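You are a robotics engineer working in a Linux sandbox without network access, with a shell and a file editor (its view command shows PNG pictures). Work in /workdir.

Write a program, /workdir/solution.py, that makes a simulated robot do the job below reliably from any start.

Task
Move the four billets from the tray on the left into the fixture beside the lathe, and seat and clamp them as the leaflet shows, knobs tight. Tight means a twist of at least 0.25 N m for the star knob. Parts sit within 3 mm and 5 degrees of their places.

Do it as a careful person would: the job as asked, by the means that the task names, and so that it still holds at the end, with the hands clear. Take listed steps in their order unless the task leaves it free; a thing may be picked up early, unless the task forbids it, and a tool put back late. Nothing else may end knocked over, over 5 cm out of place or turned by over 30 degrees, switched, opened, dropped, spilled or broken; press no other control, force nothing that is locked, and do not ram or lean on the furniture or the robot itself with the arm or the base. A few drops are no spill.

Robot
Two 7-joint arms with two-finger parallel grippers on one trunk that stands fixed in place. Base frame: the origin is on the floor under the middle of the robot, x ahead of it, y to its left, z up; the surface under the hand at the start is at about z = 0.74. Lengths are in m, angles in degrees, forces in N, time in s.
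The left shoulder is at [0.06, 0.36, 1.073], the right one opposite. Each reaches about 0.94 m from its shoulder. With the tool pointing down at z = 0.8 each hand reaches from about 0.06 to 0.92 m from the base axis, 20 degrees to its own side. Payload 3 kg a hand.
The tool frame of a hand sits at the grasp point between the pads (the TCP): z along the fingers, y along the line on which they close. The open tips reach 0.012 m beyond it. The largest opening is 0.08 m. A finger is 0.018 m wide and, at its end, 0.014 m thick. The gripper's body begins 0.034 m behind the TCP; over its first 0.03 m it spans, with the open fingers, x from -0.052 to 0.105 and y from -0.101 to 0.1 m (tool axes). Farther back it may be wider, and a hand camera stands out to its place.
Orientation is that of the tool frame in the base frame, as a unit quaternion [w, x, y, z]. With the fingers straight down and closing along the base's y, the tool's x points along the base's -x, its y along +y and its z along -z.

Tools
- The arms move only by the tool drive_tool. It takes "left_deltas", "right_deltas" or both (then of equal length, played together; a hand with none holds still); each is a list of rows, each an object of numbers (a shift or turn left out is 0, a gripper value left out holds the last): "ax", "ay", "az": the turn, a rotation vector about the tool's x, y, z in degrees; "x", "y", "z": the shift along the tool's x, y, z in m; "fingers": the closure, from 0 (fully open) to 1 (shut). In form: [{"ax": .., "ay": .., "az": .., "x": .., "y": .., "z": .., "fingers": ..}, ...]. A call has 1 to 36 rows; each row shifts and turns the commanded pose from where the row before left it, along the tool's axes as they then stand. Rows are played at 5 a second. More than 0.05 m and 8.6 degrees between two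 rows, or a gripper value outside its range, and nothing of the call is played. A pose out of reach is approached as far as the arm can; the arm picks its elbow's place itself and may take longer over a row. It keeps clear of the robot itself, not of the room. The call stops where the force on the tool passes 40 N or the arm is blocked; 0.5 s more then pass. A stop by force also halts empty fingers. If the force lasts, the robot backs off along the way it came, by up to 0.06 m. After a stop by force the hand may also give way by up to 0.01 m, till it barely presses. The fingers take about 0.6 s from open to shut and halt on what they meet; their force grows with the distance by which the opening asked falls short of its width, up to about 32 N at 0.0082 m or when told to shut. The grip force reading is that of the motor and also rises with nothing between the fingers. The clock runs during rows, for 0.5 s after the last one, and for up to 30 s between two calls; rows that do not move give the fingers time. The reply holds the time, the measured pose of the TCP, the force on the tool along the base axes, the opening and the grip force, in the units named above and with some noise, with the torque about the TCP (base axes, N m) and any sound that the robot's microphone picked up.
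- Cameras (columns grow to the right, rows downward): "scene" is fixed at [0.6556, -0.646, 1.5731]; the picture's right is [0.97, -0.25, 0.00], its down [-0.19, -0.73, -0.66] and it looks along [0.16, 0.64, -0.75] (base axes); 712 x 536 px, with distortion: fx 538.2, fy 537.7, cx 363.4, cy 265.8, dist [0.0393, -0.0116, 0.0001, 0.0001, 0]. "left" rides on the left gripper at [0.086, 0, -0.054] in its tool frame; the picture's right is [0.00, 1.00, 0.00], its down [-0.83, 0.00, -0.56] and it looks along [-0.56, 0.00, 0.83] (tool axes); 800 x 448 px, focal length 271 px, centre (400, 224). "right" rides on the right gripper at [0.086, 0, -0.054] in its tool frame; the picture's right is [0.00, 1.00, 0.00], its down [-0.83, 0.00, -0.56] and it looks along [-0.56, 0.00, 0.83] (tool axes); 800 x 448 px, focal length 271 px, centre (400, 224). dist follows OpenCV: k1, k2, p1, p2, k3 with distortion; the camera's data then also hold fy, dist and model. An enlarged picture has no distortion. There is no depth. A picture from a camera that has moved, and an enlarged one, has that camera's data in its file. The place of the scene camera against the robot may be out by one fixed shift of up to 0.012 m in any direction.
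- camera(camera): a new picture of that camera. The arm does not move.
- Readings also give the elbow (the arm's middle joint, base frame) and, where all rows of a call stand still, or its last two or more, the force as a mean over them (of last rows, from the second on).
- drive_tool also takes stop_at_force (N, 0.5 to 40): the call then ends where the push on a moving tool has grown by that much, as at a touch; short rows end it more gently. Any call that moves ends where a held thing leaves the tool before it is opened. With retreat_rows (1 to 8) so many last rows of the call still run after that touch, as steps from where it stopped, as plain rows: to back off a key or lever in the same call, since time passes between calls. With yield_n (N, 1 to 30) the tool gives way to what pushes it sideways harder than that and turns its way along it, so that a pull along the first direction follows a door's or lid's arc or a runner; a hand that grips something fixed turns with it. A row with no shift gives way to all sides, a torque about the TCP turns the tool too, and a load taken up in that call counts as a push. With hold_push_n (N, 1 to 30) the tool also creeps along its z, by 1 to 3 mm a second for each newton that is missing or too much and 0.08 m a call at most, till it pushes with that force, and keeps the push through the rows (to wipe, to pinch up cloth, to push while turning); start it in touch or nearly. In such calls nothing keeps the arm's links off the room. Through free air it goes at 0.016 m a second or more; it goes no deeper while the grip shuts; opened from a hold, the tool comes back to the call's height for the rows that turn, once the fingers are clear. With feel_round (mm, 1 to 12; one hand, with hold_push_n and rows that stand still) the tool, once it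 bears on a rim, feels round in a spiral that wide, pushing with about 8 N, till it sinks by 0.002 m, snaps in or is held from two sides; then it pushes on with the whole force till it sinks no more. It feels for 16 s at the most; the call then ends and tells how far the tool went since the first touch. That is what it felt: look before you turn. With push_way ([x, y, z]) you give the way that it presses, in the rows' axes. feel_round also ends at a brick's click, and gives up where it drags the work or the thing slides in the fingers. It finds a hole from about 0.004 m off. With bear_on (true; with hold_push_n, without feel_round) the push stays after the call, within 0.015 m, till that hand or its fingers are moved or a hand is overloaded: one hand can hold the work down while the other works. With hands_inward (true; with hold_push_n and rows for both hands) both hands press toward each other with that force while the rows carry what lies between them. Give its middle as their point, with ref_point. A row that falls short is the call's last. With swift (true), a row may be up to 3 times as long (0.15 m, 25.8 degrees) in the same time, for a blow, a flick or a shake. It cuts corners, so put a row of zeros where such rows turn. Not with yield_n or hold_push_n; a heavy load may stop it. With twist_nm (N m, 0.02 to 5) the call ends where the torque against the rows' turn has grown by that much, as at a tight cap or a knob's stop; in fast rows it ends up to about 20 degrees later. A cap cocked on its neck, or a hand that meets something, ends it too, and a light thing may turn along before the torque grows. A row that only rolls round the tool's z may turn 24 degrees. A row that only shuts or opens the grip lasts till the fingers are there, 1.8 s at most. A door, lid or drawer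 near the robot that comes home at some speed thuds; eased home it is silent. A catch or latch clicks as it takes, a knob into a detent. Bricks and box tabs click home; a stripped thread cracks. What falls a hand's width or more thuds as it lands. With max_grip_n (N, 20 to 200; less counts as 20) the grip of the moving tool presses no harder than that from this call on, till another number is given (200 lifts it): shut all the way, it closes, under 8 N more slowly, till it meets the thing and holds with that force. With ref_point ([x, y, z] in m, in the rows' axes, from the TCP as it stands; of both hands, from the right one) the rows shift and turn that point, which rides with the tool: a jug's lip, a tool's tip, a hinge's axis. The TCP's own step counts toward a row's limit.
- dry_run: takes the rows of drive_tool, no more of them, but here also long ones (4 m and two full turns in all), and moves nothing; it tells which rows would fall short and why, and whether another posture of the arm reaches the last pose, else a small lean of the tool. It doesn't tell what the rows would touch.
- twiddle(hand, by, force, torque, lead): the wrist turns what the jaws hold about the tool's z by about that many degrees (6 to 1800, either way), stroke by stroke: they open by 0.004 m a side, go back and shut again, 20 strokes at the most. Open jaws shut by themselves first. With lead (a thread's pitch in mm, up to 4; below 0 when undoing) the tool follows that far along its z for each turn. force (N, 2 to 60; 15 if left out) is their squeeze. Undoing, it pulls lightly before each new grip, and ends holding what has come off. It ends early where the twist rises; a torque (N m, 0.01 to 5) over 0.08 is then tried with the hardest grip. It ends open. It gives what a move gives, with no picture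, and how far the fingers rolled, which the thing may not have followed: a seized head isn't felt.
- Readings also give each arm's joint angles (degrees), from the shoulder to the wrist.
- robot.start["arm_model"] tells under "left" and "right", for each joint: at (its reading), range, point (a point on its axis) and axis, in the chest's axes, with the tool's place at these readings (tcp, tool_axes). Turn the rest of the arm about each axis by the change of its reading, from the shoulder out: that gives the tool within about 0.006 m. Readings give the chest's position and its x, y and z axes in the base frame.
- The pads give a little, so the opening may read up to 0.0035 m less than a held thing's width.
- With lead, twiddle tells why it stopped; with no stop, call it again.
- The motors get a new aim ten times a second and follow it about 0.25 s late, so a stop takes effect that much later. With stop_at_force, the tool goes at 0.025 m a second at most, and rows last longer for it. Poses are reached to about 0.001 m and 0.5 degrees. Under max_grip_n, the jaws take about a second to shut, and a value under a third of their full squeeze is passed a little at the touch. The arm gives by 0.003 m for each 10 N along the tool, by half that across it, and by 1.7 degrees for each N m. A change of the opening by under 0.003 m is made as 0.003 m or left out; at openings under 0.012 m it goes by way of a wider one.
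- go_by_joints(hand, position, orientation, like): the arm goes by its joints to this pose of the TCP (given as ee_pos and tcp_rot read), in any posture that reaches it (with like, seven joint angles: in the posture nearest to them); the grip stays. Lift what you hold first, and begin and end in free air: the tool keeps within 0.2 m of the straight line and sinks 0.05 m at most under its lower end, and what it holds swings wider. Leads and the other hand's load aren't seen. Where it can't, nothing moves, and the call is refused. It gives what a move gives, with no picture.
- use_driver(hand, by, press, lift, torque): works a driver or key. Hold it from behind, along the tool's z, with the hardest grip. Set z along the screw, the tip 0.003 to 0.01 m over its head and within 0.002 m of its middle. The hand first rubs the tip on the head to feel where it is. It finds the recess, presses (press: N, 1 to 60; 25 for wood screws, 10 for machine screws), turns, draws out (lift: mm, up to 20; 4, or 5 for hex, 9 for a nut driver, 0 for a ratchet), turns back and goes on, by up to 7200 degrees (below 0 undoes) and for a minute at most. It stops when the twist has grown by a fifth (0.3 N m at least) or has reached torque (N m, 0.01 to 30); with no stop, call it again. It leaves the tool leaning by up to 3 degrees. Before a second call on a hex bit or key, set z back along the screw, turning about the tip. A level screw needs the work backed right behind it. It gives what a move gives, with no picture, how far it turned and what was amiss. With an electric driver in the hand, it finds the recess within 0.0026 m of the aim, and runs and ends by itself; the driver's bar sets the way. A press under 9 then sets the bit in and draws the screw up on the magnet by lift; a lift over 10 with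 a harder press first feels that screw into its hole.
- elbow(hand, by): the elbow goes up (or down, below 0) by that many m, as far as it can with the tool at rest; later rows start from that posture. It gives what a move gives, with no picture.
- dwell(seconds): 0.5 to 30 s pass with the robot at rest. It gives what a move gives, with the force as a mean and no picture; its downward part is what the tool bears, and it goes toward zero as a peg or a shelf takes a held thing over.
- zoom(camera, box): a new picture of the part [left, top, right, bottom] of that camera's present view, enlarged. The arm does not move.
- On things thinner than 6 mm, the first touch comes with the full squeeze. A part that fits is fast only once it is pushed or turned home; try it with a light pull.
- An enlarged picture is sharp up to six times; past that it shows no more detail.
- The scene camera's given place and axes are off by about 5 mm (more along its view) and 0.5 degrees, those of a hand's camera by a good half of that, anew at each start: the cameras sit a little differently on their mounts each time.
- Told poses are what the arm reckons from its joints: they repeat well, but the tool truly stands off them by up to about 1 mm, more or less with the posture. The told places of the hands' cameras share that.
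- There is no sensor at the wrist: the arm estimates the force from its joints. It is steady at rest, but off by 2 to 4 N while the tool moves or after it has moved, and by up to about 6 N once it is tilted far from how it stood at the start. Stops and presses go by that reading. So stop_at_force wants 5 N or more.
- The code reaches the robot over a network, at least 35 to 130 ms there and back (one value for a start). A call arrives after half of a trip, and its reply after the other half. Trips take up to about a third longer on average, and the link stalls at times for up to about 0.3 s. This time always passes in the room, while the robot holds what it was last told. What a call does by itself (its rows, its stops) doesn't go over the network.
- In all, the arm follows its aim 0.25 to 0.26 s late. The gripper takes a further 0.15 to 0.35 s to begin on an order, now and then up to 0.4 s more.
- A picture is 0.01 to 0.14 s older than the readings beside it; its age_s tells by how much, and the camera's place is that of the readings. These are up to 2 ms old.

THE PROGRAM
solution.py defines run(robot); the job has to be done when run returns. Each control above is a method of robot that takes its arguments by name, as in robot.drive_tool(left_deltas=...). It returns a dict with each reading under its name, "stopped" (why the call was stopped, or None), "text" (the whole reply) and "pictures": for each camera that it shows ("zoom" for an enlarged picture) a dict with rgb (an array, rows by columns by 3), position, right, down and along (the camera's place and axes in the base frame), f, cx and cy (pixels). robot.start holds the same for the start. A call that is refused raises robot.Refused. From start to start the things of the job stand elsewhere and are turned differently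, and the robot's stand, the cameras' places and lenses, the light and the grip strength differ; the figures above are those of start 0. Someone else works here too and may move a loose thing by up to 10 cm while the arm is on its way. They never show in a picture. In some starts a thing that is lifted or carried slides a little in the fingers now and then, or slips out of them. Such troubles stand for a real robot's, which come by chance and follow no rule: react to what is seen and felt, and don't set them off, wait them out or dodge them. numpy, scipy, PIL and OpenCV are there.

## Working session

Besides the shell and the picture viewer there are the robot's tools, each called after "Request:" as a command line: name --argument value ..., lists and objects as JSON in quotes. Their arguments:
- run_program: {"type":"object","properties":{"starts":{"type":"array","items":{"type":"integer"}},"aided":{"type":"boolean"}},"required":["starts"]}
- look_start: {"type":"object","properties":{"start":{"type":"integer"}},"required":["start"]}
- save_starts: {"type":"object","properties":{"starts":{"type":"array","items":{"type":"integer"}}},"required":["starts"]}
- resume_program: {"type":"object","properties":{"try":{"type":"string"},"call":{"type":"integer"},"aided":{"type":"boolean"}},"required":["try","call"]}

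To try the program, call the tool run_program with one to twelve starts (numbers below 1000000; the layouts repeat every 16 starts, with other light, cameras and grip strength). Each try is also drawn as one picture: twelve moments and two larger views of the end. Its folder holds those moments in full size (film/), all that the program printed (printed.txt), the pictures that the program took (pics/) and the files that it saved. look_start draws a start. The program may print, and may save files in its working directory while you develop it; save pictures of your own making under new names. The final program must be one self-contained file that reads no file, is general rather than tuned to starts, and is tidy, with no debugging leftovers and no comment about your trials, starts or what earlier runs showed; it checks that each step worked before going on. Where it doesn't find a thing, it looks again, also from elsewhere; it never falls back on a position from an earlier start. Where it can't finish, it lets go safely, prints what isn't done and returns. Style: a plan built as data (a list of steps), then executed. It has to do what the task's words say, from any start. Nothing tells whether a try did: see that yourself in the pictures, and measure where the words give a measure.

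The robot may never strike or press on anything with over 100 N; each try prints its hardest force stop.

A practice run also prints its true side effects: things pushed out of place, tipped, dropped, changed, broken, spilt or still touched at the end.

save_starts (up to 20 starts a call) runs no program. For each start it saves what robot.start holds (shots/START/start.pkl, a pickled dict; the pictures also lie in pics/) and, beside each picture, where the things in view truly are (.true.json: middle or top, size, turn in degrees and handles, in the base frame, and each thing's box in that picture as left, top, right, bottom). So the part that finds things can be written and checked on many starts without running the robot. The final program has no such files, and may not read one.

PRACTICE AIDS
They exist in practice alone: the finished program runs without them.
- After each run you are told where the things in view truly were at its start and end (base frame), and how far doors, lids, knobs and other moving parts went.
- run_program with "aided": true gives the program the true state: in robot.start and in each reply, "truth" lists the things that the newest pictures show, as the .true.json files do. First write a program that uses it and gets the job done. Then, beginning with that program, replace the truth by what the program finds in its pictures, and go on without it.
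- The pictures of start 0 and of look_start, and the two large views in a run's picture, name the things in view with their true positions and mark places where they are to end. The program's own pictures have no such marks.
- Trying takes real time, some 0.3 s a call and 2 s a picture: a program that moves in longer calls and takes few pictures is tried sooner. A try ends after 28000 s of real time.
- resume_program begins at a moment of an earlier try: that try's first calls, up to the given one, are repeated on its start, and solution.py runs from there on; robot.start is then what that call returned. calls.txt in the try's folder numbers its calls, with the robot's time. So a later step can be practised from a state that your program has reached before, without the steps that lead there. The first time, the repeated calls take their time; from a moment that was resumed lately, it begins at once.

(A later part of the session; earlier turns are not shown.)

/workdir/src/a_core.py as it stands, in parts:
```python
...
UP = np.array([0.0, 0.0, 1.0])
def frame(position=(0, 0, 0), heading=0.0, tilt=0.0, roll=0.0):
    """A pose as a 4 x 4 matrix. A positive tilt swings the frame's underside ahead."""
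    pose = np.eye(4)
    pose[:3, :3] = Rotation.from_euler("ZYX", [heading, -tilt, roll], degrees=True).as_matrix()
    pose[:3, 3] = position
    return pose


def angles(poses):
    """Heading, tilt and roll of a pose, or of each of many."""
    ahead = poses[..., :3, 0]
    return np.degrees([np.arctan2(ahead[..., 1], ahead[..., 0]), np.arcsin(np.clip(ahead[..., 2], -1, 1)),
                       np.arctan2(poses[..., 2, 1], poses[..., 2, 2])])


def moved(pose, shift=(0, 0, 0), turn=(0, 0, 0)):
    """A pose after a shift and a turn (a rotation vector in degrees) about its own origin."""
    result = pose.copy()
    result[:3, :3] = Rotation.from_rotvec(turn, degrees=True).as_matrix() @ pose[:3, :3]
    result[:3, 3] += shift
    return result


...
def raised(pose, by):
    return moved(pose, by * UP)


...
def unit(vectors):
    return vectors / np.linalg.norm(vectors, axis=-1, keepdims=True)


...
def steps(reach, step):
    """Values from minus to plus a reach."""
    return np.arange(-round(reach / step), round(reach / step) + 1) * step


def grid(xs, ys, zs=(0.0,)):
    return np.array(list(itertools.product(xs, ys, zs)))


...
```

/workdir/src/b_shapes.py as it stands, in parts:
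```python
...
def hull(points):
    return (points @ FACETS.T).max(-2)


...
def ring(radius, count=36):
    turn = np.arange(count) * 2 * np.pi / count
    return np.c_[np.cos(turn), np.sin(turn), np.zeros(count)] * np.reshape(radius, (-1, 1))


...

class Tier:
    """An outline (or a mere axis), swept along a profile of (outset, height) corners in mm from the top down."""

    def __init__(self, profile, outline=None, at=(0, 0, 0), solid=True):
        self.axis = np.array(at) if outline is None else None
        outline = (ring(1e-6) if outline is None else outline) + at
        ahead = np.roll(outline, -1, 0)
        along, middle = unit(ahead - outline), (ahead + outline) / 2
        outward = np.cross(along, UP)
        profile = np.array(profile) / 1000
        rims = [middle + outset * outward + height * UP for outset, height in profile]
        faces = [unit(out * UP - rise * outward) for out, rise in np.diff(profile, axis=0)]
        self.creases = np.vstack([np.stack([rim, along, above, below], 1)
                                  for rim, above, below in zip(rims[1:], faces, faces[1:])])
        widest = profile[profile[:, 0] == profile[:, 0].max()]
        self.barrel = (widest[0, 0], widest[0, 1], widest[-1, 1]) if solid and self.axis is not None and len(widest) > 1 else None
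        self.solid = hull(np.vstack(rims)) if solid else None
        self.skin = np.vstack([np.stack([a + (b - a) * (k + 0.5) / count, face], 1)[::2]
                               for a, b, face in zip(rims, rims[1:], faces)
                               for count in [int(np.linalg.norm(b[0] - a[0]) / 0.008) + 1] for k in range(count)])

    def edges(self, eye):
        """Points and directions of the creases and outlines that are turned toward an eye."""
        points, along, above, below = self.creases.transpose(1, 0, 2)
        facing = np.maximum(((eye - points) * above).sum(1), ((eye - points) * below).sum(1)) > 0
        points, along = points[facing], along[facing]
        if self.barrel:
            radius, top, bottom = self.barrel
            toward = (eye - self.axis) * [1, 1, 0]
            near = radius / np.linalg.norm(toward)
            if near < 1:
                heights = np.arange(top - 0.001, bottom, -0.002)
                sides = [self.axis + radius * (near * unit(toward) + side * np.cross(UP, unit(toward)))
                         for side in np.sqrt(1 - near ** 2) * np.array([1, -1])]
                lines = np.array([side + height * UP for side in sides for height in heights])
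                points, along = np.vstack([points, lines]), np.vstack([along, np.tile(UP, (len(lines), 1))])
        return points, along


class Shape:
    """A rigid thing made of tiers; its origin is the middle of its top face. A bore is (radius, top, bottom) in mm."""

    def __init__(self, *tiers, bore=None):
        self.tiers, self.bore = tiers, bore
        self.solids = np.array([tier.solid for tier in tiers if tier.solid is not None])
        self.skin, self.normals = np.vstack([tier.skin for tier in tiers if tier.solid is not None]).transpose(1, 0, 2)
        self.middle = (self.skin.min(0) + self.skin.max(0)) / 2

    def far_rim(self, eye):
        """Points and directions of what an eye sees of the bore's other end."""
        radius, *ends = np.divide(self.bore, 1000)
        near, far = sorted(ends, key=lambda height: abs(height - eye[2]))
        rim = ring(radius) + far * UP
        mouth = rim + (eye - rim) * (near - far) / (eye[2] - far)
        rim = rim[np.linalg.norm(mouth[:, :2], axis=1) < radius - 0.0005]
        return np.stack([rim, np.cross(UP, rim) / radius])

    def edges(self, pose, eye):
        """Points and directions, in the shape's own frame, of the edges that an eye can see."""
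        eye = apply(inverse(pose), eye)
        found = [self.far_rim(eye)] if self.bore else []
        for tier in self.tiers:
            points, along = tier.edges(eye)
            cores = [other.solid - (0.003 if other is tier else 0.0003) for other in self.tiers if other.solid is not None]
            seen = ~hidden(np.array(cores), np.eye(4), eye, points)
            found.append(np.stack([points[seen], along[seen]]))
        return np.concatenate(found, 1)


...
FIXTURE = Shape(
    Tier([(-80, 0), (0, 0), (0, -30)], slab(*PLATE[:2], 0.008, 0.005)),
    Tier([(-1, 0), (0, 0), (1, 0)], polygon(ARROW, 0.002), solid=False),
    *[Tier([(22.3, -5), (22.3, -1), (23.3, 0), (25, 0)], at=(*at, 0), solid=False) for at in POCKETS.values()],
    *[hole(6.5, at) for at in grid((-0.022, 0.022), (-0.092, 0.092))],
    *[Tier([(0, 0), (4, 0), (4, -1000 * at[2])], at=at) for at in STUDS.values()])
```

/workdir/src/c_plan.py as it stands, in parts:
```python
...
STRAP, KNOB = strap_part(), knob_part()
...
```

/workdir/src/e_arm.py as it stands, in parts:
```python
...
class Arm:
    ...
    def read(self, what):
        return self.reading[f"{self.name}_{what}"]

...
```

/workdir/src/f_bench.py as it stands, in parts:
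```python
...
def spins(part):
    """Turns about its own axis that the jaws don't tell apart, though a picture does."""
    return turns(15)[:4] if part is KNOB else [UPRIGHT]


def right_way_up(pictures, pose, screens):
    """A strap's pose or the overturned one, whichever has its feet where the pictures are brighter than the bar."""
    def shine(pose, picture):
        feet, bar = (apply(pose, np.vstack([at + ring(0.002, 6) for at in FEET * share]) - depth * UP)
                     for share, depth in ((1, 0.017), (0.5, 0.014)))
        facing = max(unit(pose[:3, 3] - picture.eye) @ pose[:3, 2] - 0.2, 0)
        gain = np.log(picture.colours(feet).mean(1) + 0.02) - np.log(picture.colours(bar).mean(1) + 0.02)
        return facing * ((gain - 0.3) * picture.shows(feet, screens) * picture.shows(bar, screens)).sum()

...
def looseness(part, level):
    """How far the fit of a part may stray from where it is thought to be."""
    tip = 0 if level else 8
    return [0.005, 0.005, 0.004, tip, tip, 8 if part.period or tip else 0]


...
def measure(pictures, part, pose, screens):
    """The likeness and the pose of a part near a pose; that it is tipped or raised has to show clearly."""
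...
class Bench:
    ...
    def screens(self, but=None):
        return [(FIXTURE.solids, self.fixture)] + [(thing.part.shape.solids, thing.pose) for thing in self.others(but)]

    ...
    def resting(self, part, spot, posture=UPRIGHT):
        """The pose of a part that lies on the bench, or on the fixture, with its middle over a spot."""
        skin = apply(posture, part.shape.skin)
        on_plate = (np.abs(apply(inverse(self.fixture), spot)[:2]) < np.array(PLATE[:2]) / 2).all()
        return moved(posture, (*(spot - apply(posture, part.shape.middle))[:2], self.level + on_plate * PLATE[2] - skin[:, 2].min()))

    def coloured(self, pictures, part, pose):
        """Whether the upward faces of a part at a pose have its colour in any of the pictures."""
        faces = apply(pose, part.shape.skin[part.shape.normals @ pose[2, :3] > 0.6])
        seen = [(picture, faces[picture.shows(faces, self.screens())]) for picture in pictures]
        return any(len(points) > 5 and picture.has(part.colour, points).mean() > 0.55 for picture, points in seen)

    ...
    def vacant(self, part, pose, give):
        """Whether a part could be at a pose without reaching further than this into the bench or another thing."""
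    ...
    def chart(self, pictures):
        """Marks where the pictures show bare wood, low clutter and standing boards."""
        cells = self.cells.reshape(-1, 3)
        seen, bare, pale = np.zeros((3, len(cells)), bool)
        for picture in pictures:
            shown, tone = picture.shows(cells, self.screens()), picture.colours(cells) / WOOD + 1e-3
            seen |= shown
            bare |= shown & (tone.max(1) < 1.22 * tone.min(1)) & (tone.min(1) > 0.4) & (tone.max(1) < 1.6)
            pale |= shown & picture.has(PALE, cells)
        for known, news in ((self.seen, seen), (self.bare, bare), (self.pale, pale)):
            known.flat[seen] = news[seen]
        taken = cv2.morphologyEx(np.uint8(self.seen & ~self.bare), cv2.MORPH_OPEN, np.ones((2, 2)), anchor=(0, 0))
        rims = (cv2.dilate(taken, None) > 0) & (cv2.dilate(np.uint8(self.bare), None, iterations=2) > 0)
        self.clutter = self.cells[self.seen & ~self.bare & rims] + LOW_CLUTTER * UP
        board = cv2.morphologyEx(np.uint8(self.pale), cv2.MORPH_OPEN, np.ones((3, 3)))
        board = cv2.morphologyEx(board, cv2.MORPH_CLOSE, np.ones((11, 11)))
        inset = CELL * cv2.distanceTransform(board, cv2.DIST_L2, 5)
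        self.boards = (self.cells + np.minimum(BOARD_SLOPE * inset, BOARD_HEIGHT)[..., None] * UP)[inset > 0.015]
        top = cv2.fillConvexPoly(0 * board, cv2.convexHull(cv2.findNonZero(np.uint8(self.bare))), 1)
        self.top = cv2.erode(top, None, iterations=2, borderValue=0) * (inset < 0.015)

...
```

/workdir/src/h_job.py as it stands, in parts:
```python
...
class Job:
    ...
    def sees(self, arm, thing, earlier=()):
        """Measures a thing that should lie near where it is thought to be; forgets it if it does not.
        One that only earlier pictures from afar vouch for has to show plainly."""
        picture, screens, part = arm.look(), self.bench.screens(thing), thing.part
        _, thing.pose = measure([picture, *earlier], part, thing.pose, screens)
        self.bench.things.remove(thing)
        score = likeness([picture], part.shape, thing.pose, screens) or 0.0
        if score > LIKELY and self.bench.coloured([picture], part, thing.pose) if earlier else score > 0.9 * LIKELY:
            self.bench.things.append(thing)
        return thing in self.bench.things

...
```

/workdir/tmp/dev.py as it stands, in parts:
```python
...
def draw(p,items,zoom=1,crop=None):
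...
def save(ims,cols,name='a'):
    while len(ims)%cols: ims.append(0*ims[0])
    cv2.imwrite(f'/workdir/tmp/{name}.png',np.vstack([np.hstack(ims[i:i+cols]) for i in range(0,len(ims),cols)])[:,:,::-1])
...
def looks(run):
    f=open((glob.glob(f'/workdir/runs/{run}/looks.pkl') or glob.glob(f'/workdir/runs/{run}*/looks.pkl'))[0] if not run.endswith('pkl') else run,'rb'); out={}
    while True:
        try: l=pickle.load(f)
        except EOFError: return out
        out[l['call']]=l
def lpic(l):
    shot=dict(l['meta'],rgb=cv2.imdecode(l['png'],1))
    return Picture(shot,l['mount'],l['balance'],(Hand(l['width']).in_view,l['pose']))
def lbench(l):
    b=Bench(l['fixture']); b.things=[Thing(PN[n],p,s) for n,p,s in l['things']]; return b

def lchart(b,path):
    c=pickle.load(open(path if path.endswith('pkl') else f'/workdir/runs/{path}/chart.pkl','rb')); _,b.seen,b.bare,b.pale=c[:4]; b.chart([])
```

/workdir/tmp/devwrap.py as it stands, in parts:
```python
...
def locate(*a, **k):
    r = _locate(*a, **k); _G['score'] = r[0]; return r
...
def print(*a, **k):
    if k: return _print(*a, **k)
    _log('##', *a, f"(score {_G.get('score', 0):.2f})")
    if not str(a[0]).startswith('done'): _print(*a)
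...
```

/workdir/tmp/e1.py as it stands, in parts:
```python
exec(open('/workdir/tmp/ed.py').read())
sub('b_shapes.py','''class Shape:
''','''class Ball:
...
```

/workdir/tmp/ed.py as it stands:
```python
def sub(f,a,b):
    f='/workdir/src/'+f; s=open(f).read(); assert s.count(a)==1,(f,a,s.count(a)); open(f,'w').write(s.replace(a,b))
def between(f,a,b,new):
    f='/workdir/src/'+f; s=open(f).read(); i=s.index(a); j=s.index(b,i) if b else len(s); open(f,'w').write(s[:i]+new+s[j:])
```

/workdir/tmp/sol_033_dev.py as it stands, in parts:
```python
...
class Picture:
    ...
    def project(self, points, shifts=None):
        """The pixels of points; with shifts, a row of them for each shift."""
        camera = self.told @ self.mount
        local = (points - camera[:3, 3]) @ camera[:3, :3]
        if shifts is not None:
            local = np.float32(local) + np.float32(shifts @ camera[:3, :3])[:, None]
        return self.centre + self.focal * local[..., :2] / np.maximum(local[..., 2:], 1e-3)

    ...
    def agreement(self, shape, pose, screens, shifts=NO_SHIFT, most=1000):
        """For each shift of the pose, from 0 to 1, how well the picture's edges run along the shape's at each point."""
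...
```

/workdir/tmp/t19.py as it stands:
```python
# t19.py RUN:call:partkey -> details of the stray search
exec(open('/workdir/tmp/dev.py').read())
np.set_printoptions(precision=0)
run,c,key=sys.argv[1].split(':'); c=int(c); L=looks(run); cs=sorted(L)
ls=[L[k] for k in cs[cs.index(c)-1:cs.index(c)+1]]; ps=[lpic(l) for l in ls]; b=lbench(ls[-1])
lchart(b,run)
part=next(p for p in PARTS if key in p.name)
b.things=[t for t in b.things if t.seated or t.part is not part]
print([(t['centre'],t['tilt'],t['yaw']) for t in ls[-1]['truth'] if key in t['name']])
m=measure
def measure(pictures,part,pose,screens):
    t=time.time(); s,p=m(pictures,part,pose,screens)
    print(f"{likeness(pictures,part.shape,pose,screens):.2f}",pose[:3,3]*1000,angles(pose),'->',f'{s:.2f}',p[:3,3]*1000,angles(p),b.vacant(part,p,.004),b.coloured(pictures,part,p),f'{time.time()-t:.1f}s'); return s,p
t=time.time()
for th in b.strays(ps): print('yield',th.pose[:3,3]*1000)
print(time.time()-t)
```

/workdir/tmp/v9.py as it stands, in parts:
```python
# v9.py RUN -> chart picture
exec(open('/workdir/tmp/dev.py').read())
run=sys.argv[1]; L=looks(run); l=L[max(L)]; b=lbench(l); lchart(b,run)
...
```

View /workdir/tmp/a.png

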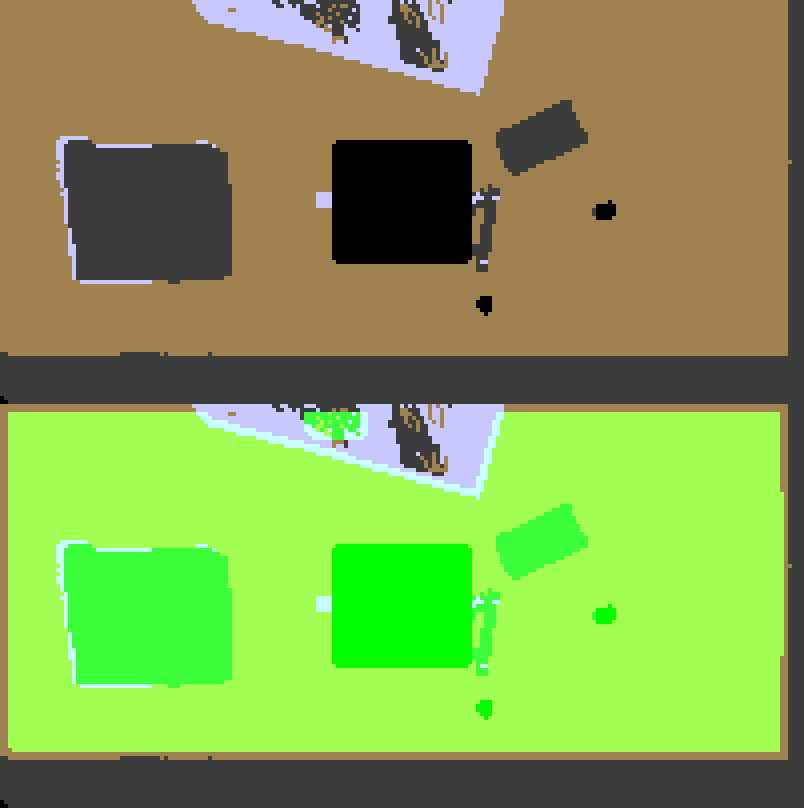

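```bash
cd /workdir && python - <<'EOF'
exec(open('/workdir/tmp/ed.py').read())
sub('f_bench.py','iterations=2, borderValue=0','iterations=4, borderValue=0')
sub('f_bench.py','((gain - 0.3) *','((gain - 0.6) *')
sub('h_job.py','''        _, thing.pose = measure([picture, *earlier], part, thing.pose, screens)
''','''        _, thing.pose = measure([picture, *earlier], part, thing.pose, screens)
        if earlier and part is STRAP:
            thing.pose = right_way_up([picture, *earlier], thing.pose, screens)
''')
EOF
python tmp/t19.py 036_start12:231:strap; python tmp/t19.py 030_start6:363:strap
```

```text
[([0.734, -0.183, 0.752], 90, -110.0), ([0.78, 0.0, 0.83], 0, -90.0), ([0.869, -0.258, 0.748], 0, -65.0)]
0.27 [795.   7. 788.] [84.  0. 42.] -> 0.52 [799.  18. 791.] [ 94. -12.  25.] True True 0.2s
0.66 [ 734. -188.  753.] [-12.   0.  90.] -> 0.73 [ 734. -187.  753.] [-8. -2. 92.] True True 0.4s
0.29 [797.  15. 788.] [84.  0. 42.] -> 0.49 [798.  22. 790.] [ 94. -11.  27.] True True 0.2s
0.20 [794.   5. 783.] [84.  0. 90.] -> 0.30 [793.  -7. 783.] [60.  0. 90.] True True 0.2s
0.39 [966. -65. 753.] [-102.    0.   90.] -> 0.52 [960. -72. 751.] [-100.   -4.  106.] True True 0.3s
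0.59 [1001.   36.  753.] [-114.    0.   90.] -> 0.72 [993.  45. 749.] [-115.   -4.  103.] False False 0.3s
0.57 [997.  24. 753.] [-114.    0.   90.] -> 0.60 [999.  27. 750.] [-116.    8.   91.] False False 0.3s
0.17 [782.  14. 783.] [-90.   0.  90.] -> 0.20 [789.   7. 783.] [-90.   0.  90.] True True 0.2s
0.62 [ 736. -173.  753.] [168.   0.  90.] -> 0.70 [ 736. -174.  753.] [172.   2.  88.] True True 0.4s
0.60 [ 733. -187.  753.] [-6.  0. 90.] -> 0.73 [ 734. -187.  752.] [-9. -1. 91.] True True 0.4s
0.19 [778.   6. 783.] [-90.   0.  90.] -> 0.21 [786.  -0. 784.] [-87.  -4.  96.] True True 0.2s
0.20 [798.   8. 783.] [90.  0. 90.] -> 0.30 [791.  -0. 784.] [99. -0. 62.] True True 0.2s
0.12 [794.  25. 783.] [84.  0. 90.] -> 0.32 [782.  25. 796.] [81. -4. 78.] True False 0.3s
0.57 [ 735. -173.  753.] [174.   0.  90.] -> 0.69 [ 736. -174.  753.] [172.   2.  88.] True True 0.4s
0.61 [1013.   22.  753.] [60.  0. 90.] -> 0.64 [1014.   34.  757.] [60.  4. 88.] True False 0.3s
0.41 [ 762. -166.  758.] [ 0.  0. 42.] -> 0.39 [ 763. -164.  762.] [-6.  7. 59.] False True 0.3s
yield [ 734. -187.  753.]
yield [ 734. -187.  752.]
yield [ 736. -174.  753.]
yield [ 736. -174.  753.]
35.94096255302429
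[([0.795, -0.041, 0.782], 90, -45.0), ([0.865, -0.317, 0.759], 0, -82.0), ([0.853, -0.282, 0.748], 0, -82.0)]
0.80 [ 874. -328.  756.] [6. 0. 0.] -> 0.83 [ 871. -325.  760.] [8. 0. 0.] True True 0.3s
0.80 [ 868. -322.  765.] [6. 0. 0.] -> 0.82 [ 867. -321.  766.] [8. 0. 0.] True True 0.3s
0.65 [778. 224. 758.] [-162.    0.   42.] -> 0.80 [770. 234. 761.] [-160.    4.   51.] True False 0.3s
0.72 [ 866. -322.  765.] [12.  0.  0.] -> 0.83 [ 867. -321.  766.] [8. 0. 0.] True True 0.2s
0.64 [770. 222. 758.] [-162.    0.   42.] -> 0.80 [762. 231. 764.] [-163.    0.   51.] True False 0.3s
0.69 [ 870. -326.  758.] [-174.    0.   42.] -> 0.81 [ 872. -325.  759.] [-171.   -1.    9.] True True 0.2s
0.74 [ 874. -328.  756.] [12.  0.  0.] -> 0.83 [ 871. -325.  760.] [8. 0. 0.] True True 0.3s
0.58 [783. 224. 758.] [-156.    0.   42.] -> 0.76 [781. 233. 769.] [-157.   13.   50.] True False 0.3s
0.65 [ 873. -326.  758.] [-168.    0.   42.] -> 0.80 [ 870. -323.  762.] [-171.   -1.   11.] True True 0.3s
0.68 [ 879. -338.  758.] [ 6.  0. 42.] -> 0.55 [ 879. -337.  759.] [ 6.  3. 44.] True True 0.2s
0.62 [ 874. -330.  741.] [  6.   0. 180.] -> 0.65 [ 873. -327.  745.] [ 10.   2. 178.] True True 0.3s
0.61 [ 871. -340.  758.] [ 6.  0. 42.] -> 0.58 [ 880. -338.  754.] [ 8.  0. 36.] True True 0.2s
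0.11 [873.  47. 805.] [-18.  90.   0.] -> 0.10 [876.  38. 803.] [  1.  89. -19.] True False 0.3s
0.61 [ 863. -340.  758.] [ 6.  0. 42.] -> 0.57 [ 873. -336.  758.] [11.  4. 37.] True True 0.2s
0.54 [ 868. -322.  765.] [0. 0. 0.] -> 0.83 [ 864. -319.  770.] [ 8. -1. -0.] True True 0.3s
0.69 [ 860. -320.  771.] [6. 0. 0.] -> 0.83 [ 866. -321.  767.] [8. 0. 0.] True True 0.2s
0.49 [ 870. -328.  756.] [0. 0. 0.] -> 0.83 [ 868. -323.  764.] [ 8.  1. -1.] True True 0.3s
0.57 [ 884. -336.  758.] [12.  0. 42.] -> 0.57 [ 880. -334.  759.] [ 7. -2. 37.] True True 0.2s
0.59 [ 870. -337.  758.] [12.  0. 42.] -> 0.52 [ 877. -336.  762.] [ 7. -1. 50.] True False 0.2s
0.38 [ 870. -325.  753.] [180.   0.  90.] -> 0.56 [ 866. -317.  753.] [-173.   -1.  109.] True True 0.2s
yield [ 871. -325.  760.]
yield [ 871. -325.  760.]
yield [ 868. -323.  764.]
yield [ 866. -321.  767.]
yield [ 864. -319.  770.]
yield [ 867. -321.  766.]
yield [ 867. -321.  766.]
yield [ 872. -325.  759.]
yield [ 870. -323.  762.]
yield [ 873. -327.  745.]
yield [ 880. -338.  754.]
yield [ 880. -334.  759.]
yield [ 873. -336.  758.]
yield [ 866. -317.  753.]
33.118303537368774
```

```bash
cd /workdir && cat > tmp/v10.py <<'EOF'
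exec(open('/workdir/tmp/dev.py').read())
run,c=sys.argv[1].split(':'); c=int(c); L=looks(run); cs=sorted(L)
ls=[L[k] for k in cs[cs.index(c)-1:cs.index(c)+1]]; ps=[lpic(l) for l in ls]; b=lbench(ls[-1])
at=np.array(eval(sys.argv[2]))
ims=[]
for p in ps:
    im=(255*(p.rgb/255.)**0.6).astype(np.uint8); im=cv2.resize(im,None,fx=3,fy=3,interpolation=cv2.INTER_CUBIC)
    u=p.project(at[None])[0]*3
    ims.append(cv2.getRectSubPix(im,(700,600),(float(u[0]),float(u[1]))))
save(ims,2)
EOF
python tmp/v10.py 030_start6:363 "(0.795,-0.041,0.782)"
```

```text
(no output)
```

View /workdir/tmp/a.png

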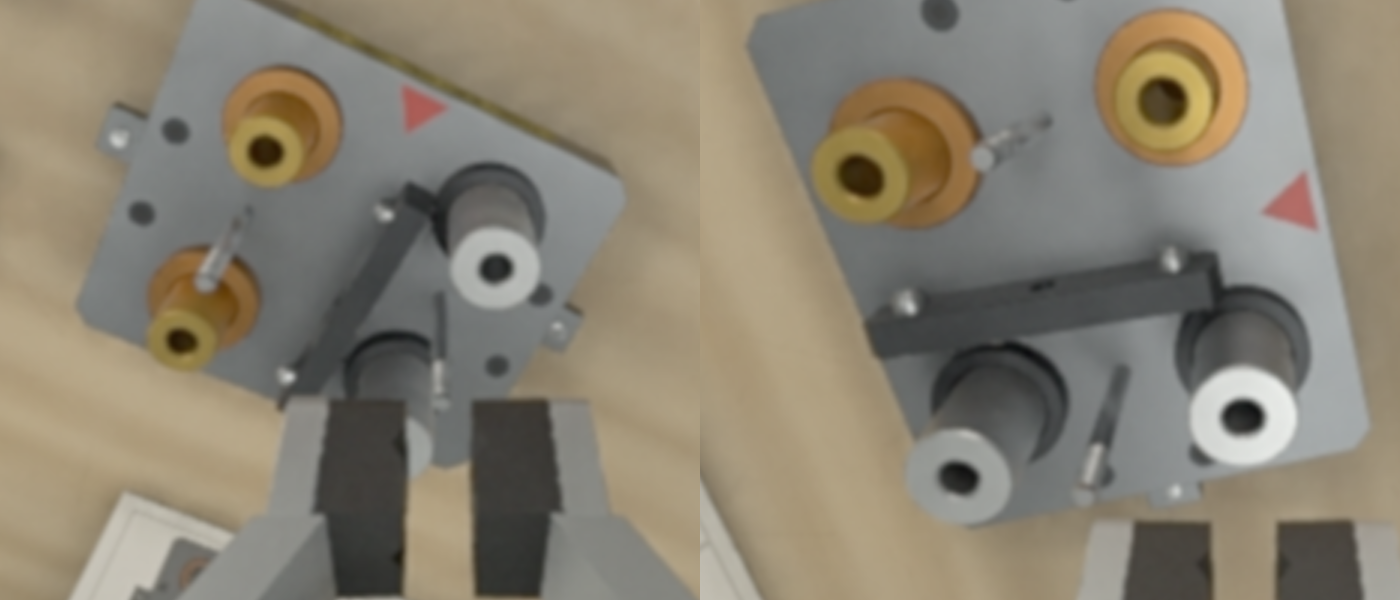

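```bash
cd /workdir && sed -i 's/^b.things=\[t for t in b.things if t.seated or t.part is not part\]/T=[x for x in ls[-1]["truth"] if x["name"]==part.name]\nb.things=[t for t in b.things if t.seated or t.part is not part or len(sys.argv)>2 and min(np.linalg.norm(x["centre"]-apply(t.pose,part.shape.middle)) for x in T)<.006]/' tmp/t19.py && python tmp/t19.py 030_start6:363:strap keep
```

```text
[([0.795, -0.041, 0.782], 90, -45.0), ([0.865, -0.317, 0.759], 0, -82.0), ([0.853, -0.282, 0.748], 0, -82.0)]
0.65 [778. 224. 758.] [-162.    0.   42.] -> 0.80 [770. 234. 761.] [-160.    4.   51.] True False 0.3s
0.64 [770. 222. 758.] [-162.    0.   42.] -> 0.80 [762. 231. 764.] [-163.    0.   51.] True False 0.3s
0.58 [783. 224. 758.] [-156.    0.   42.] -> 0.76 [781. 233. 769.] [-157.   13.   50.] True False 0.3s
0.69 [ 864. -318.  771.] [12.  0.  0.] -> 0.71 [ 863. -318.  771.] [12.  0.  0.] False True 0.2s
0.78 [ 862. -318.  771.] [6. 0. 0.] -> 0.79 [ 863. -319.  771.] [6. 0. 0.] False True 0.2s
0.11 [873.  47. 805.] [-18.  90.   0.] -> 0.10 [876.  38. 803.] [  1.  89. -19.] True False 0.3s
0.57 [775. 228. 758.] [-174.    0.   42.] -> 0.86 [761. 233. 764.] [-171.   -5.   51.] True False 0.3s
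0.08 [875.  40. 805.] [-12.  90.   0.] -> 0.12 [865.  43. 808.] [ 79.  90. -85.] False False 0.3s
0.51 [ 860. -318.  771.] [0. 0. 0.] -> 0.80 [ 858. -313.  779.] [ 6. -3.  2.] False True 0.2s
0.01 [883.  46. 805.] [-72.  90.   0.] -> 0.02 [889.  45. 805.] [-12.  86. -60.] True True 0.3s
0.59 [757. 224. 758.] [-174.    0.   42.] -> 0.86 [752. 229. 767.] [-172.   -6.   51.] True False 0.3s
0.04 [830.  35. 783.] [-144.    0.   90.] -> 0.11 [828.  39. 791.] [-152.   -0.   73.] True False 0.3s
0.38 [993.  98. 771.] [72.  0.  0.] -> 0.65 [992. 107. 768.] [72. -5. 31.] True True 0.3s
0.02 [880.  46. 805.] [-66.  90.   0.] -> 0.03 [889.  46. 801.] [ 114.   86. -179.] True True 0.3s
0.12 [870.  40. 805.] [ 0. 90.  0.] -> 0.15 [862.  45. 805.] [-101.   87.  103.] False False 0.3s
0.08 [873.  41. 805.] [-6. 90.  0.] -> 0.11 [865.  46. 805.] [-51.  88.  50.] False False 0.3s
yield [992. 107. 768.]
31.561423540115356
```

```bash
cd /workdir && cat > tmp/t21.py <<'EOF'
exec(open('/workdir/tmp/dev.py').read())
np.set_printoptions(precision=1)
run,c='030_start6',363; L=looks(run); cs=sorted(L)
ls=[L[k] for k in cs[cs.index(c)-1:cs.index(c)+1]]; ps=[lpic(l) for l in ls]; b=lbench(ls[-1]); lchart(b,run)
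b.things=[t for t in b.things if t.seated or t.part is not STRAP]
res=[]
for h in range(0,360,6):
    pose=raised(b.resting(STRAP,np.array([.795,-.041,.77]),frame(heading=h,roll=90)),.002)
    sh=grid(*[steps(.01,.002)]*2)
    sc=[p.agreement(STRAP.shape,pose,[],sh,most=70).mean(1) for p in ps]
    res.append((max(s.max() for s in sc),h,[s.max().round(2) for s in sc],moved(pose,sh[sc[1].argmax()])))
res.sort(key=first,reverse=True)
for r in res[:4]:
    s,p=measure(ps,STRAP,r[3],b.screens()); print(r[:3],round(s,2),p[:3,3]*1000,angles(p),b.vacant(STRAP,r[3],.01),b.coloured(ps,STRAP,r[3]),b.vacant(STRAP,p,.004),b.coloured(ps,STRAP,p))
s,p=measure(ps,STRAP,res[0][3],b.screens())
save([draw(q,[(STRAP.shape,p,b.screens())],3,(700,600)) for q in ps],2)
EOF
python tmp/t21.py
```

```text
(np.float32(0.5411482), 354, [np.float32(0.53), np.float32(0.54)]) 0.52 [796.7 -47.  780.6] [-3.2 -1.5 86.3] True True True True
(np.float32(0.52672774), 174, [np.float32(0.53), np.float32(0.52)]) 0.45 [802.3 -33.3 781.8] [174.8  -3.3  89.2] True True True True
(np.float32(0.49015605), 0, [np.float32(0.47), np.float32(0.49)]) 0.5 [796.  -47.5 782.1] [-3.4 -0.9 86. ] True True True True
(np.float32(0.4537314), 180, [np.float32(0.45), np.float32(0.4)]) 0.47 [799.9 -34.6 780.5] [178.5   6.6  98.1] True True False True
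```

View /workdir/tmp/a.png

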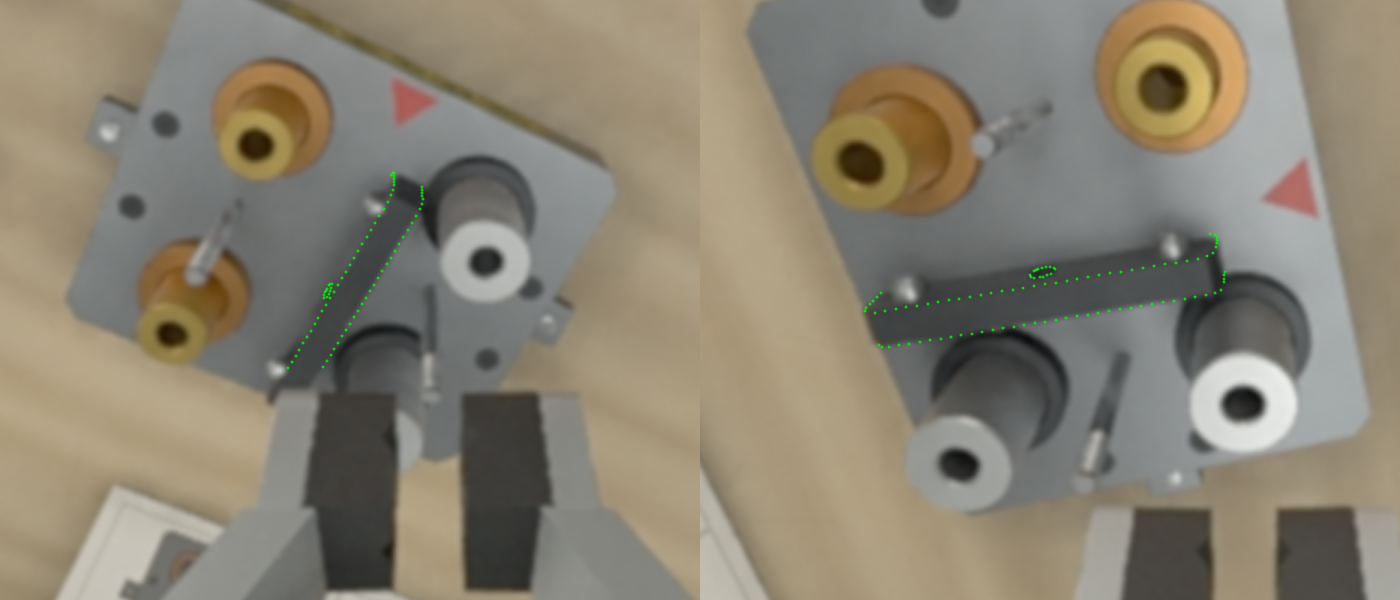

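```bash
cd /workdir && sed -i 's/^s,p=measure(ps,STRAP,res\[0\]\[3\],b.screens())/s,p=measure(ps,STRAP,res[1][3],b.screens())/; s/3,(700,600)) for q in ps\],2)/5,(800,600)) for q in ps]+[draw(q,[(STRAP.shape,p,[(FIXTURE.solids+1,b.fixture)])],5,(800,600)) for q in ps],2)/' tmp/t21.py && python tmp/t21.py
```

```text
(np.float32(0.5411482), 354, [np.float32(0.53), np.float32(0.54)]) 0.52 [796.7 -47.  780.6] [-3.2 -1.5 86.3] True True True True
(np.float32(0.52672774), 174, [np.float32(0.53), np.float32(0.52)]) 0.45 [802.3 -33.3 781.8] [174.8  -3.3  89.2] True True True True
(np.float32(0.49015605), 0, [np.float32(0.47), np.float32(0.49)]) 0.5 [796.  -47.5 782.1] [-3.4 -0.9 86. ] True True True True
(np.float32(0.4537314), 180, [np.float32(0.45), np.float32(0.4)]) 0.47 [799.9 -34.6 780.5] [178.5   6.6  98.1] True True False True
```

View /workdir/tmp/a.png

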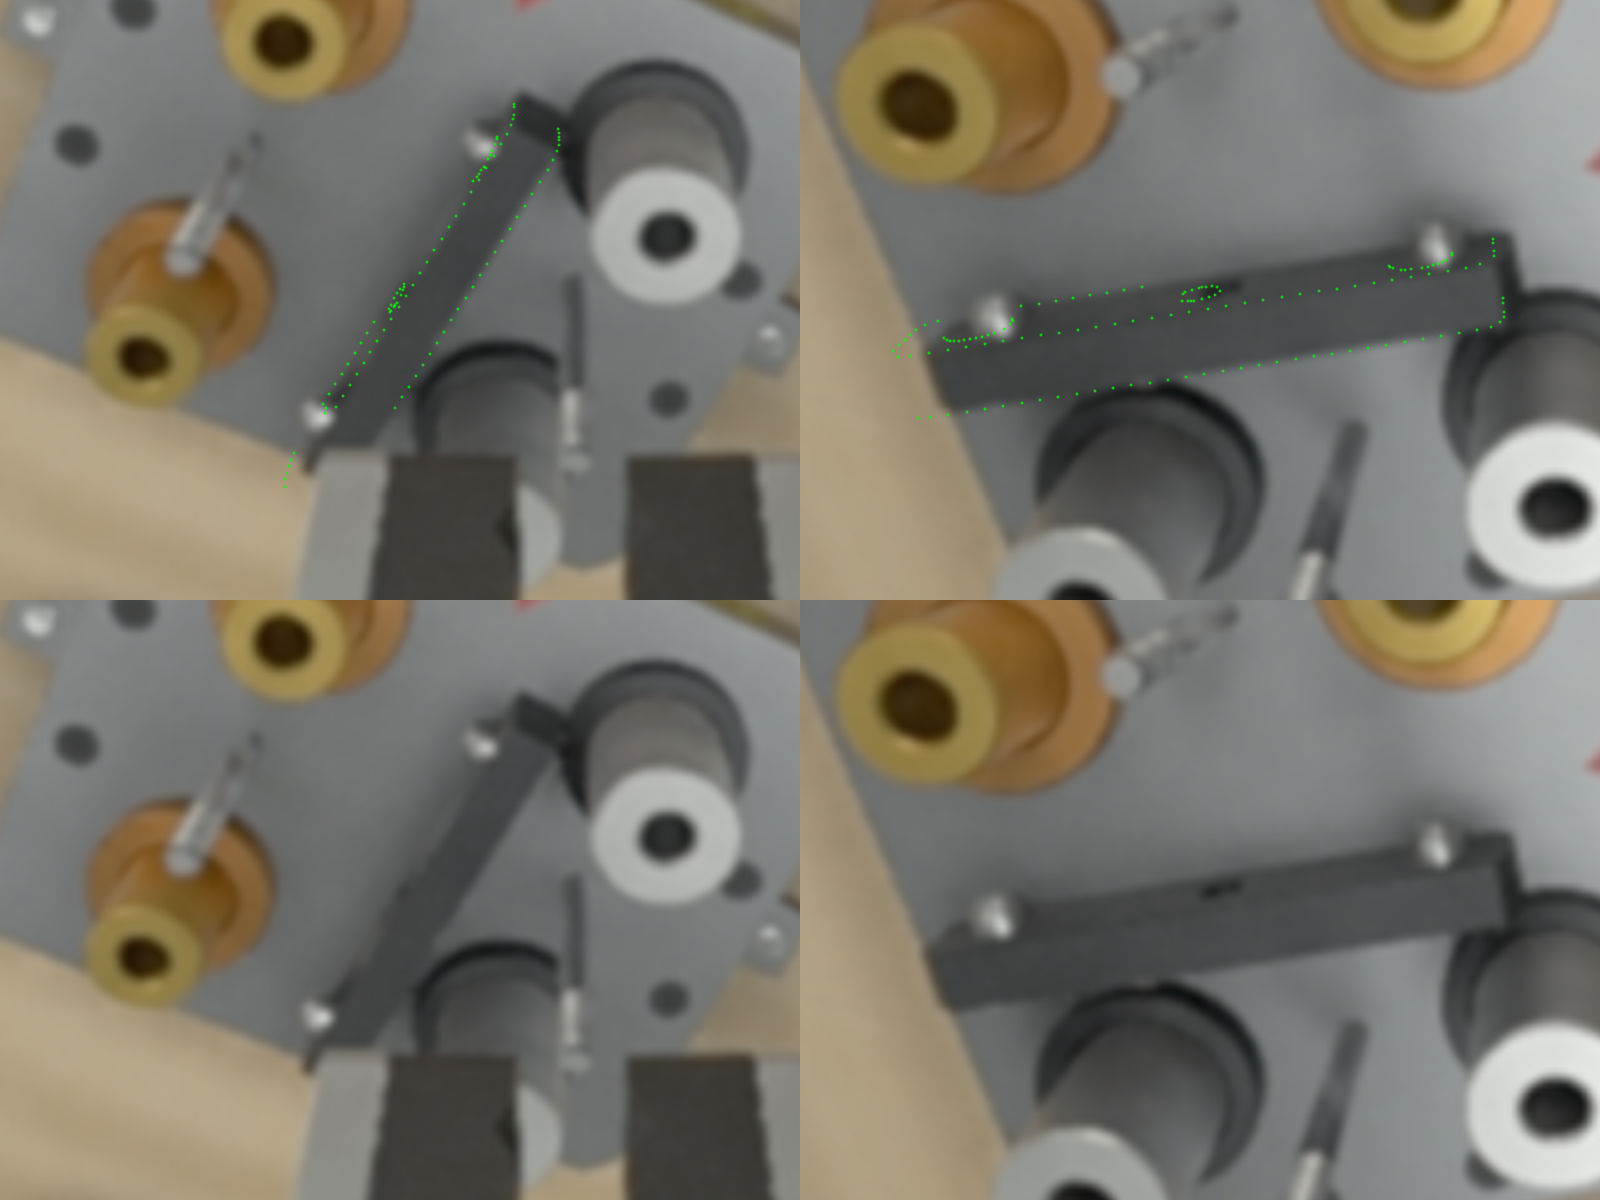

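```bash
cd /workdir && for d in runs/02[2-9]* runs/033*; do [ -f $d/trace.txt ] && grep -n -B3 -A0 -E "left the tool|has slipped|does not sit" $d/trace.txt | grep -E "MOVE|left the tool|slipped|does not sit|hold " | cut -c1-170 | sed "s|^|${d#runs/} |"; done | head -50; ls runs | sed 's/_.*//' | uniq -c | tail -20 | tr '\n' ' '
```

```text
022_start9 87:[218 367s]    stop drive_tool stopped in row 5 (right hand): the held thing left the tool; the commanded pose is now the measured one
022_start9 88:[218 367s] ## seat the far left long aluminium billet: the right arm did not get there: stopped in row 5 (right hand): the held thing left the tool; the commanded pose
023_start49 47:[106 222s 231r]    stop drive_tool stopped in row 5 (left hand): the held thing left the tool; the commanded pose is now the measured one
023_start49 48:[106 222s 231r] ## seat the near right bronze seat bush: the left arm did not get there: stopped in row 5 (left hand): the held thing left the tool; the commanded pose
023_start49 96:[213 392s 414r]    stop drive_tool stopped in row 10 (left hand): the held thing left the tool; the commanded pose is now the measured one
023_start49 97:[213 392s 414r] ## seat the far right short brass billet: the left arm did not get there: stopped in row 10 (left hand): the held thing left the tool; the commanded po
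027_start74 59:[121 256s 333r]    stop drive_tool stopped in row 23 (left hand): the held thing left the tool; the commanded pose is now the measured one
027_start74 61:[121 256s 333r] ## seat the near right bronze seat bush: the left arm stopped in row 23 (left hand): the held thing left the tool; the commanded pose is now the measur
027_start74 106:[164 373s 444r] ## seat the near right bronze seat bush: the bronze seat bush does not sit in the jaws as it should (score 0.33)
033_start101 120:[321 548s 679r]    stop drive_tool stopped in row 6 (right hand): the held thing left the tool; the commanded pose is now the measured one
033_start101 122:[321 548s 679r] ## seat the left star knob: the right arm stopped in row 6 (right hand): the held thing left the tool; the commanded pose is now the measured one (sco
033_start96 38-[86 190s 275r]   hold 0.79 loc [ 0.3 -0.   0.7] shift [-0.1  1.   0.7] turn [-0.  -0.1 -0. ] 
033_start96 39:[87 191s 277r]    stop drive_tool stopped in row 4 (left hand): the held thing left the tool; the commanded pose is now the measured one
033_start96 41:[87 191s 277r] ## seat the far right bronze seat bush: the left arm stopped in row 4 (left hand): the held thing left the tool; the commanded pose is now the measured 
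033_start96 84-[207 385s 483r]   hold 0.85 loc [ 0.5 -0.2  0.4] shift [-1.1  1.  -0.3] turn [ 0.1  0.3 -0. ] 
033_start96 85:[208 387s 484r]    stop drive_tool stopped in row 4 (left hand): the held thing left the tool; the commanded pose is now the measured one
033_start96 87:[208 387s 484r] ## seat the far right short brass billet: the left arm stopped in row 4 (left hand): the held thing left the tool; the commanded pose is now the measur
033_start96 147:[482 896s 1016r]    stop drive_tool stopped in row 5 (right hand): the held thing left the tool; the commanded pose is now the measured one
033_start96 149:[482 896s 1016r] ## seat the right star knob: the right arm stopped in row 5 (right hand): the held thing left the tool; the commanded pose is now the measured one (s
033_start97 38:[86 179s 255r]    stop drive_tool stopped in row 5 (right hand): the held thing left the tool; the commanded pose is now the measured one
033_start97 40:[86 179s 255r] ## seat the far right bronze seat bush: the right arm stopped in row 5 (right hand): the held thing left the tool; the commanded pose is now the measure
      1 016       1 017       1 018       6 019       1 020       1 021       2 022       6 023       1 024       1 025       1 026       8 027       1 028       8 030       1 031       1 032      10 033       1 034       1 035       1 036 
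```

```bash
cd /workdir && (timeout 280 python tmp/t13.py > /tmp/t13_old.txt 2>&1 &) ; timeout 500 python tmp/t14.py > /tmp/t14_old.txt 2>&1; sleep 5; tail -12 /tmp/t13_old.txt; tail -14 /tmp/t14_old.txt
```

```text
start70 193 short brass billet 0.73 err [1.  0.8 0.7] prior [0.3 1.1 1.8] turn [-0.3  0.4  0. ] lean 179.6 true 0 handtilt 0
start72 295 strap clamp 0.80 err [ 1.7 -0.1  2. ] prior [0.9 0.5 1.6] turn [ 0.1  0.3 -0.2] lean 0.3 true 0 handtilt 24
start74 164 bronze seat bush 0.41 err [ 0.5  1.2 -2.5] prior [ 1.5  3.  -5.6] turn [-1.4 15.9  0.1] lean 15.9 true 19 handtilt 0
start78 308 strap clamp 0.80 err [0.7 0.8 2.4] prior [0.7 0.5 2.4] turn [ 0.1  0.4 -0. ] lean 0.2 true 0 handtilt 22
start79 187 bronze seat bush 0.67 err [ 4.3  0.  -0.9] prior [ 2.3 -0.1 -0. ] turn [-0.1  3.  -0.1] lean 3.0 true 27 handtilt -38
start79 219 bronze seat bush 0.88 err [-1.   0.  -0.9] prior [ 1.   0.4 -2.3] turn [  0.3 -12.    0.6] lean 12.0 true 15 handtilt -50
star knob 14 rms [0.8 0.8 0.8] prior rms [0.5 0.9 0.7]
bronze seat bush 19 rms [1.3 0.6 0.9] prior rms [1.  0.8 1.7]
black seat bush 19 rms [1.4 0.5 0.7] prior rms [1.2 0.4 0.7]
short brass billet 21 rms [0.8 0.6 0.9] prior rms [0.8 0.6 0.9]
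long aluminium billet 14 rms [0.8 0.7 0.9] prior rms [0.8 0.6 1. ]
strap clamp 15 rms [0.9 0.5 1.7] prior rms [1.1 0.5 2.2]
start66 413 strap clamp False plain 0.71 [-4.3  0.1  2.7] 2 free 0.78 [-0.3  1.3  2.4] 9 true 0 
start66 441 strap clamp True plain 0.68 [-1.8 -0.2  0.1] 2 free 0.75 [-4.4  1.2  6.8] 17 true 0 seat -0.15
start74 131 bronze seat bush False plain 0.54 [-0.   8.5 -8.7] 0 free 0.82 [-0.5  0.6 -0. ] 19 true 19 
start74 154 bronze seat bush False plain 0.51 [-3.2  3.5 -6. ] 0 free 0.75 [-0.2  0.7  0.1] 19 true 19 
start74 157 bronze seat bush False plain 0.48 [-1.8  2.5 -5. ] 0 free 0.76 [-0.2  0.7 -0.2] 19 true 19 
start79 499 strap clamp True plain 0.64 [ 0.3  0.5 -0.7] 1 free 0.67 [-3.9 -0.1  6.9] 24 true 0 seat -0.06
206 [-1.1  0.1  1.2 23.3] 75.51446413993835
star knob seat min -2.0 wrong median [-54.   -4.1  -5.1 -11.4] max [-1.2 -2.1 -1.9  1.1]
bronze seat bush seat min -1.0 wrong median [-18.5  -1.8  -2.7  -7. ] max [-0.7  0.7 -0.2  0. ]
black seat bush seat min -3.0 wrong median [-22.1  -2.6  -3.6  -6.6] max [-0.2 -0.3 -0.9 -0.4]
short brass billet seat min -2.0 wrong median [-45.2  -2.7  -2.4  -1.6] max [-15.7   0.9   0.4   1.3]
long aluminium billet seat min -2.0 wrong median [-32.7  -4.9  -5.6  -1.5] max [-12.   -2.   -2.4   0.5]
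strap clamp seat min -15.0 wrong median [-10.3 -15.8  -0.7  -7.4] max [-0.3 -7.8  1.7 -2.9]
```

```bash
cd /workdir && python - <<'EOF'
exec(open('/workdir/tmp/ed.py').read())
between('b_shapes.py','class Tier:','class Shape:','''class Tier:
    """An outline (or a mere axis), swept along a profile of (outset, height) corners in mm from the top down."""

    def __init__(self, profile, outline=None, at=(0, 0, 0), solid=True):
        outline = (ring(1e-6) if outline is None else outline) + at
        ahead = np.roll(outline, -1, 0)
        along, middle = unit(ahead - outline), (ahead + outline) / 2
        self.outward = outward = np.cross(along, UP)
        profile = np.array(profile) / 1000
        rims = [middle + outset * outward + height * UP for outset, height in profile]
        faces = [unit(out * UP - rise * outward) for out, rise in np.diff(profile, axis=0)]
        self.creases = np.vstack([np.stack([rim, along, above, below], 1)
                                  for rim, above, below in zip(rims[1:], faces, faces[1:])])
        widest = profile[profile[:, 0] == profile[:, 0].max()]
        self.girth = outline + widest[0, 0] * unit(outward + np.roll(outward, 1, 0))
        self.heights = np.arange(widest[0, 1] - 0.001, widest[-1, 1] if solid else np.inf, -0.002) if solid else np.zeros(0)
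        self.solid = hull(np.vstack(rims)) if solid else None
        self.skin = np.vstack([np.stack([a + (b - a) * (k + 0.5) / count, face], 1)[::2]
                               for a, b, face in zip(rims, rims[1:], faces)
                               for count in [int(np.linalg.norm(b[0] - a[0]) / 0.008) + 1] for k in range(count)])

    def edges(self, eye):
        """Points and directions of the creases that are turned toward an eye, and of the outlines of the flanks."""
        points, along, above, below = self.creases.transpose(1, 0, 2)
        facing = np.maximum(((eye - points) * above).sum(1), ((eye - points) * below).sum(1)) > 0
        near_side = ((eye - (self.girth + np.roll(self.girth, -1, 0)) / 2) * self.outward).sum(1) > 0
        flanks = (self.girth[near_side != np.roll(near_side, 1), None] + self.heights[:, None] * UP).reshape(-1, 3)
        return np.vstack([points[facing], flanks]), np.vstack([along[facing], np.tile(UP, (len(flanks), 1))])


''')
sub('b_shapes.py','np.arange(widest[0, 1] - 0.001, widest[-1, 1] if solid else np.inf, -0.002) if solid else np.zeros(0)','np.arange(widest[0, 1] - 0.001, widest[-1, 1], -0.002) if solid else np.zeros(0)')
EOF
cat > tmp/v11.py <<'EOF'
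# v11.py RUN:call:partkey ... -> overlay of the nearest such thing after measure, and the plain picture
exec(open('/workdir/tmp/dev.py').read())
ims=[]
for a in sys.argv[1:]:
    run,c,key=a.split(':'); l=looks(run)[int(c)]; p=lpic(l); b=lbench(l)
    th=min([t for t in b.things if key in t.part.name],key=lambda t:np.linalg.norm(t.pose[:3,3]-(p.eye+.17*p.told[:3,2])))
    sc=b.screens(th); part=th.part
    s,pose=locate([p], part.shape, th.pose @ spins(part), grid(*[steps(0.008, 0.001)] * 2), sc, looseness(part, level=True))
    print(a,round(s,2),pose[:3,3]*1000,angles(pose))
    z=4
    ims+=[draw(p,[(part.shape,pose,sc)],z,(900,520)),draw(p,[(part.shape,pose,[(FIXTURE.solids+1,b.fixture)])],z,(900,520))]
save(ims,2)
EOF
python tmp/v11.py 027_start66:413:strap 027_start66:441:strap 027_start79:499:strap
```

```text
027_start66:413:strap 0.78 [778.96   0.16 839.98] [-0.16  1.22  1.26]
027_start66:441:strap 0.69 [778.63   0.08 839.65] [0.58 1.3  0.88]
027_start79:499:strap 0.65 [780.47   1.1  836.68] [-1.06  2.01  0.5 ]
```

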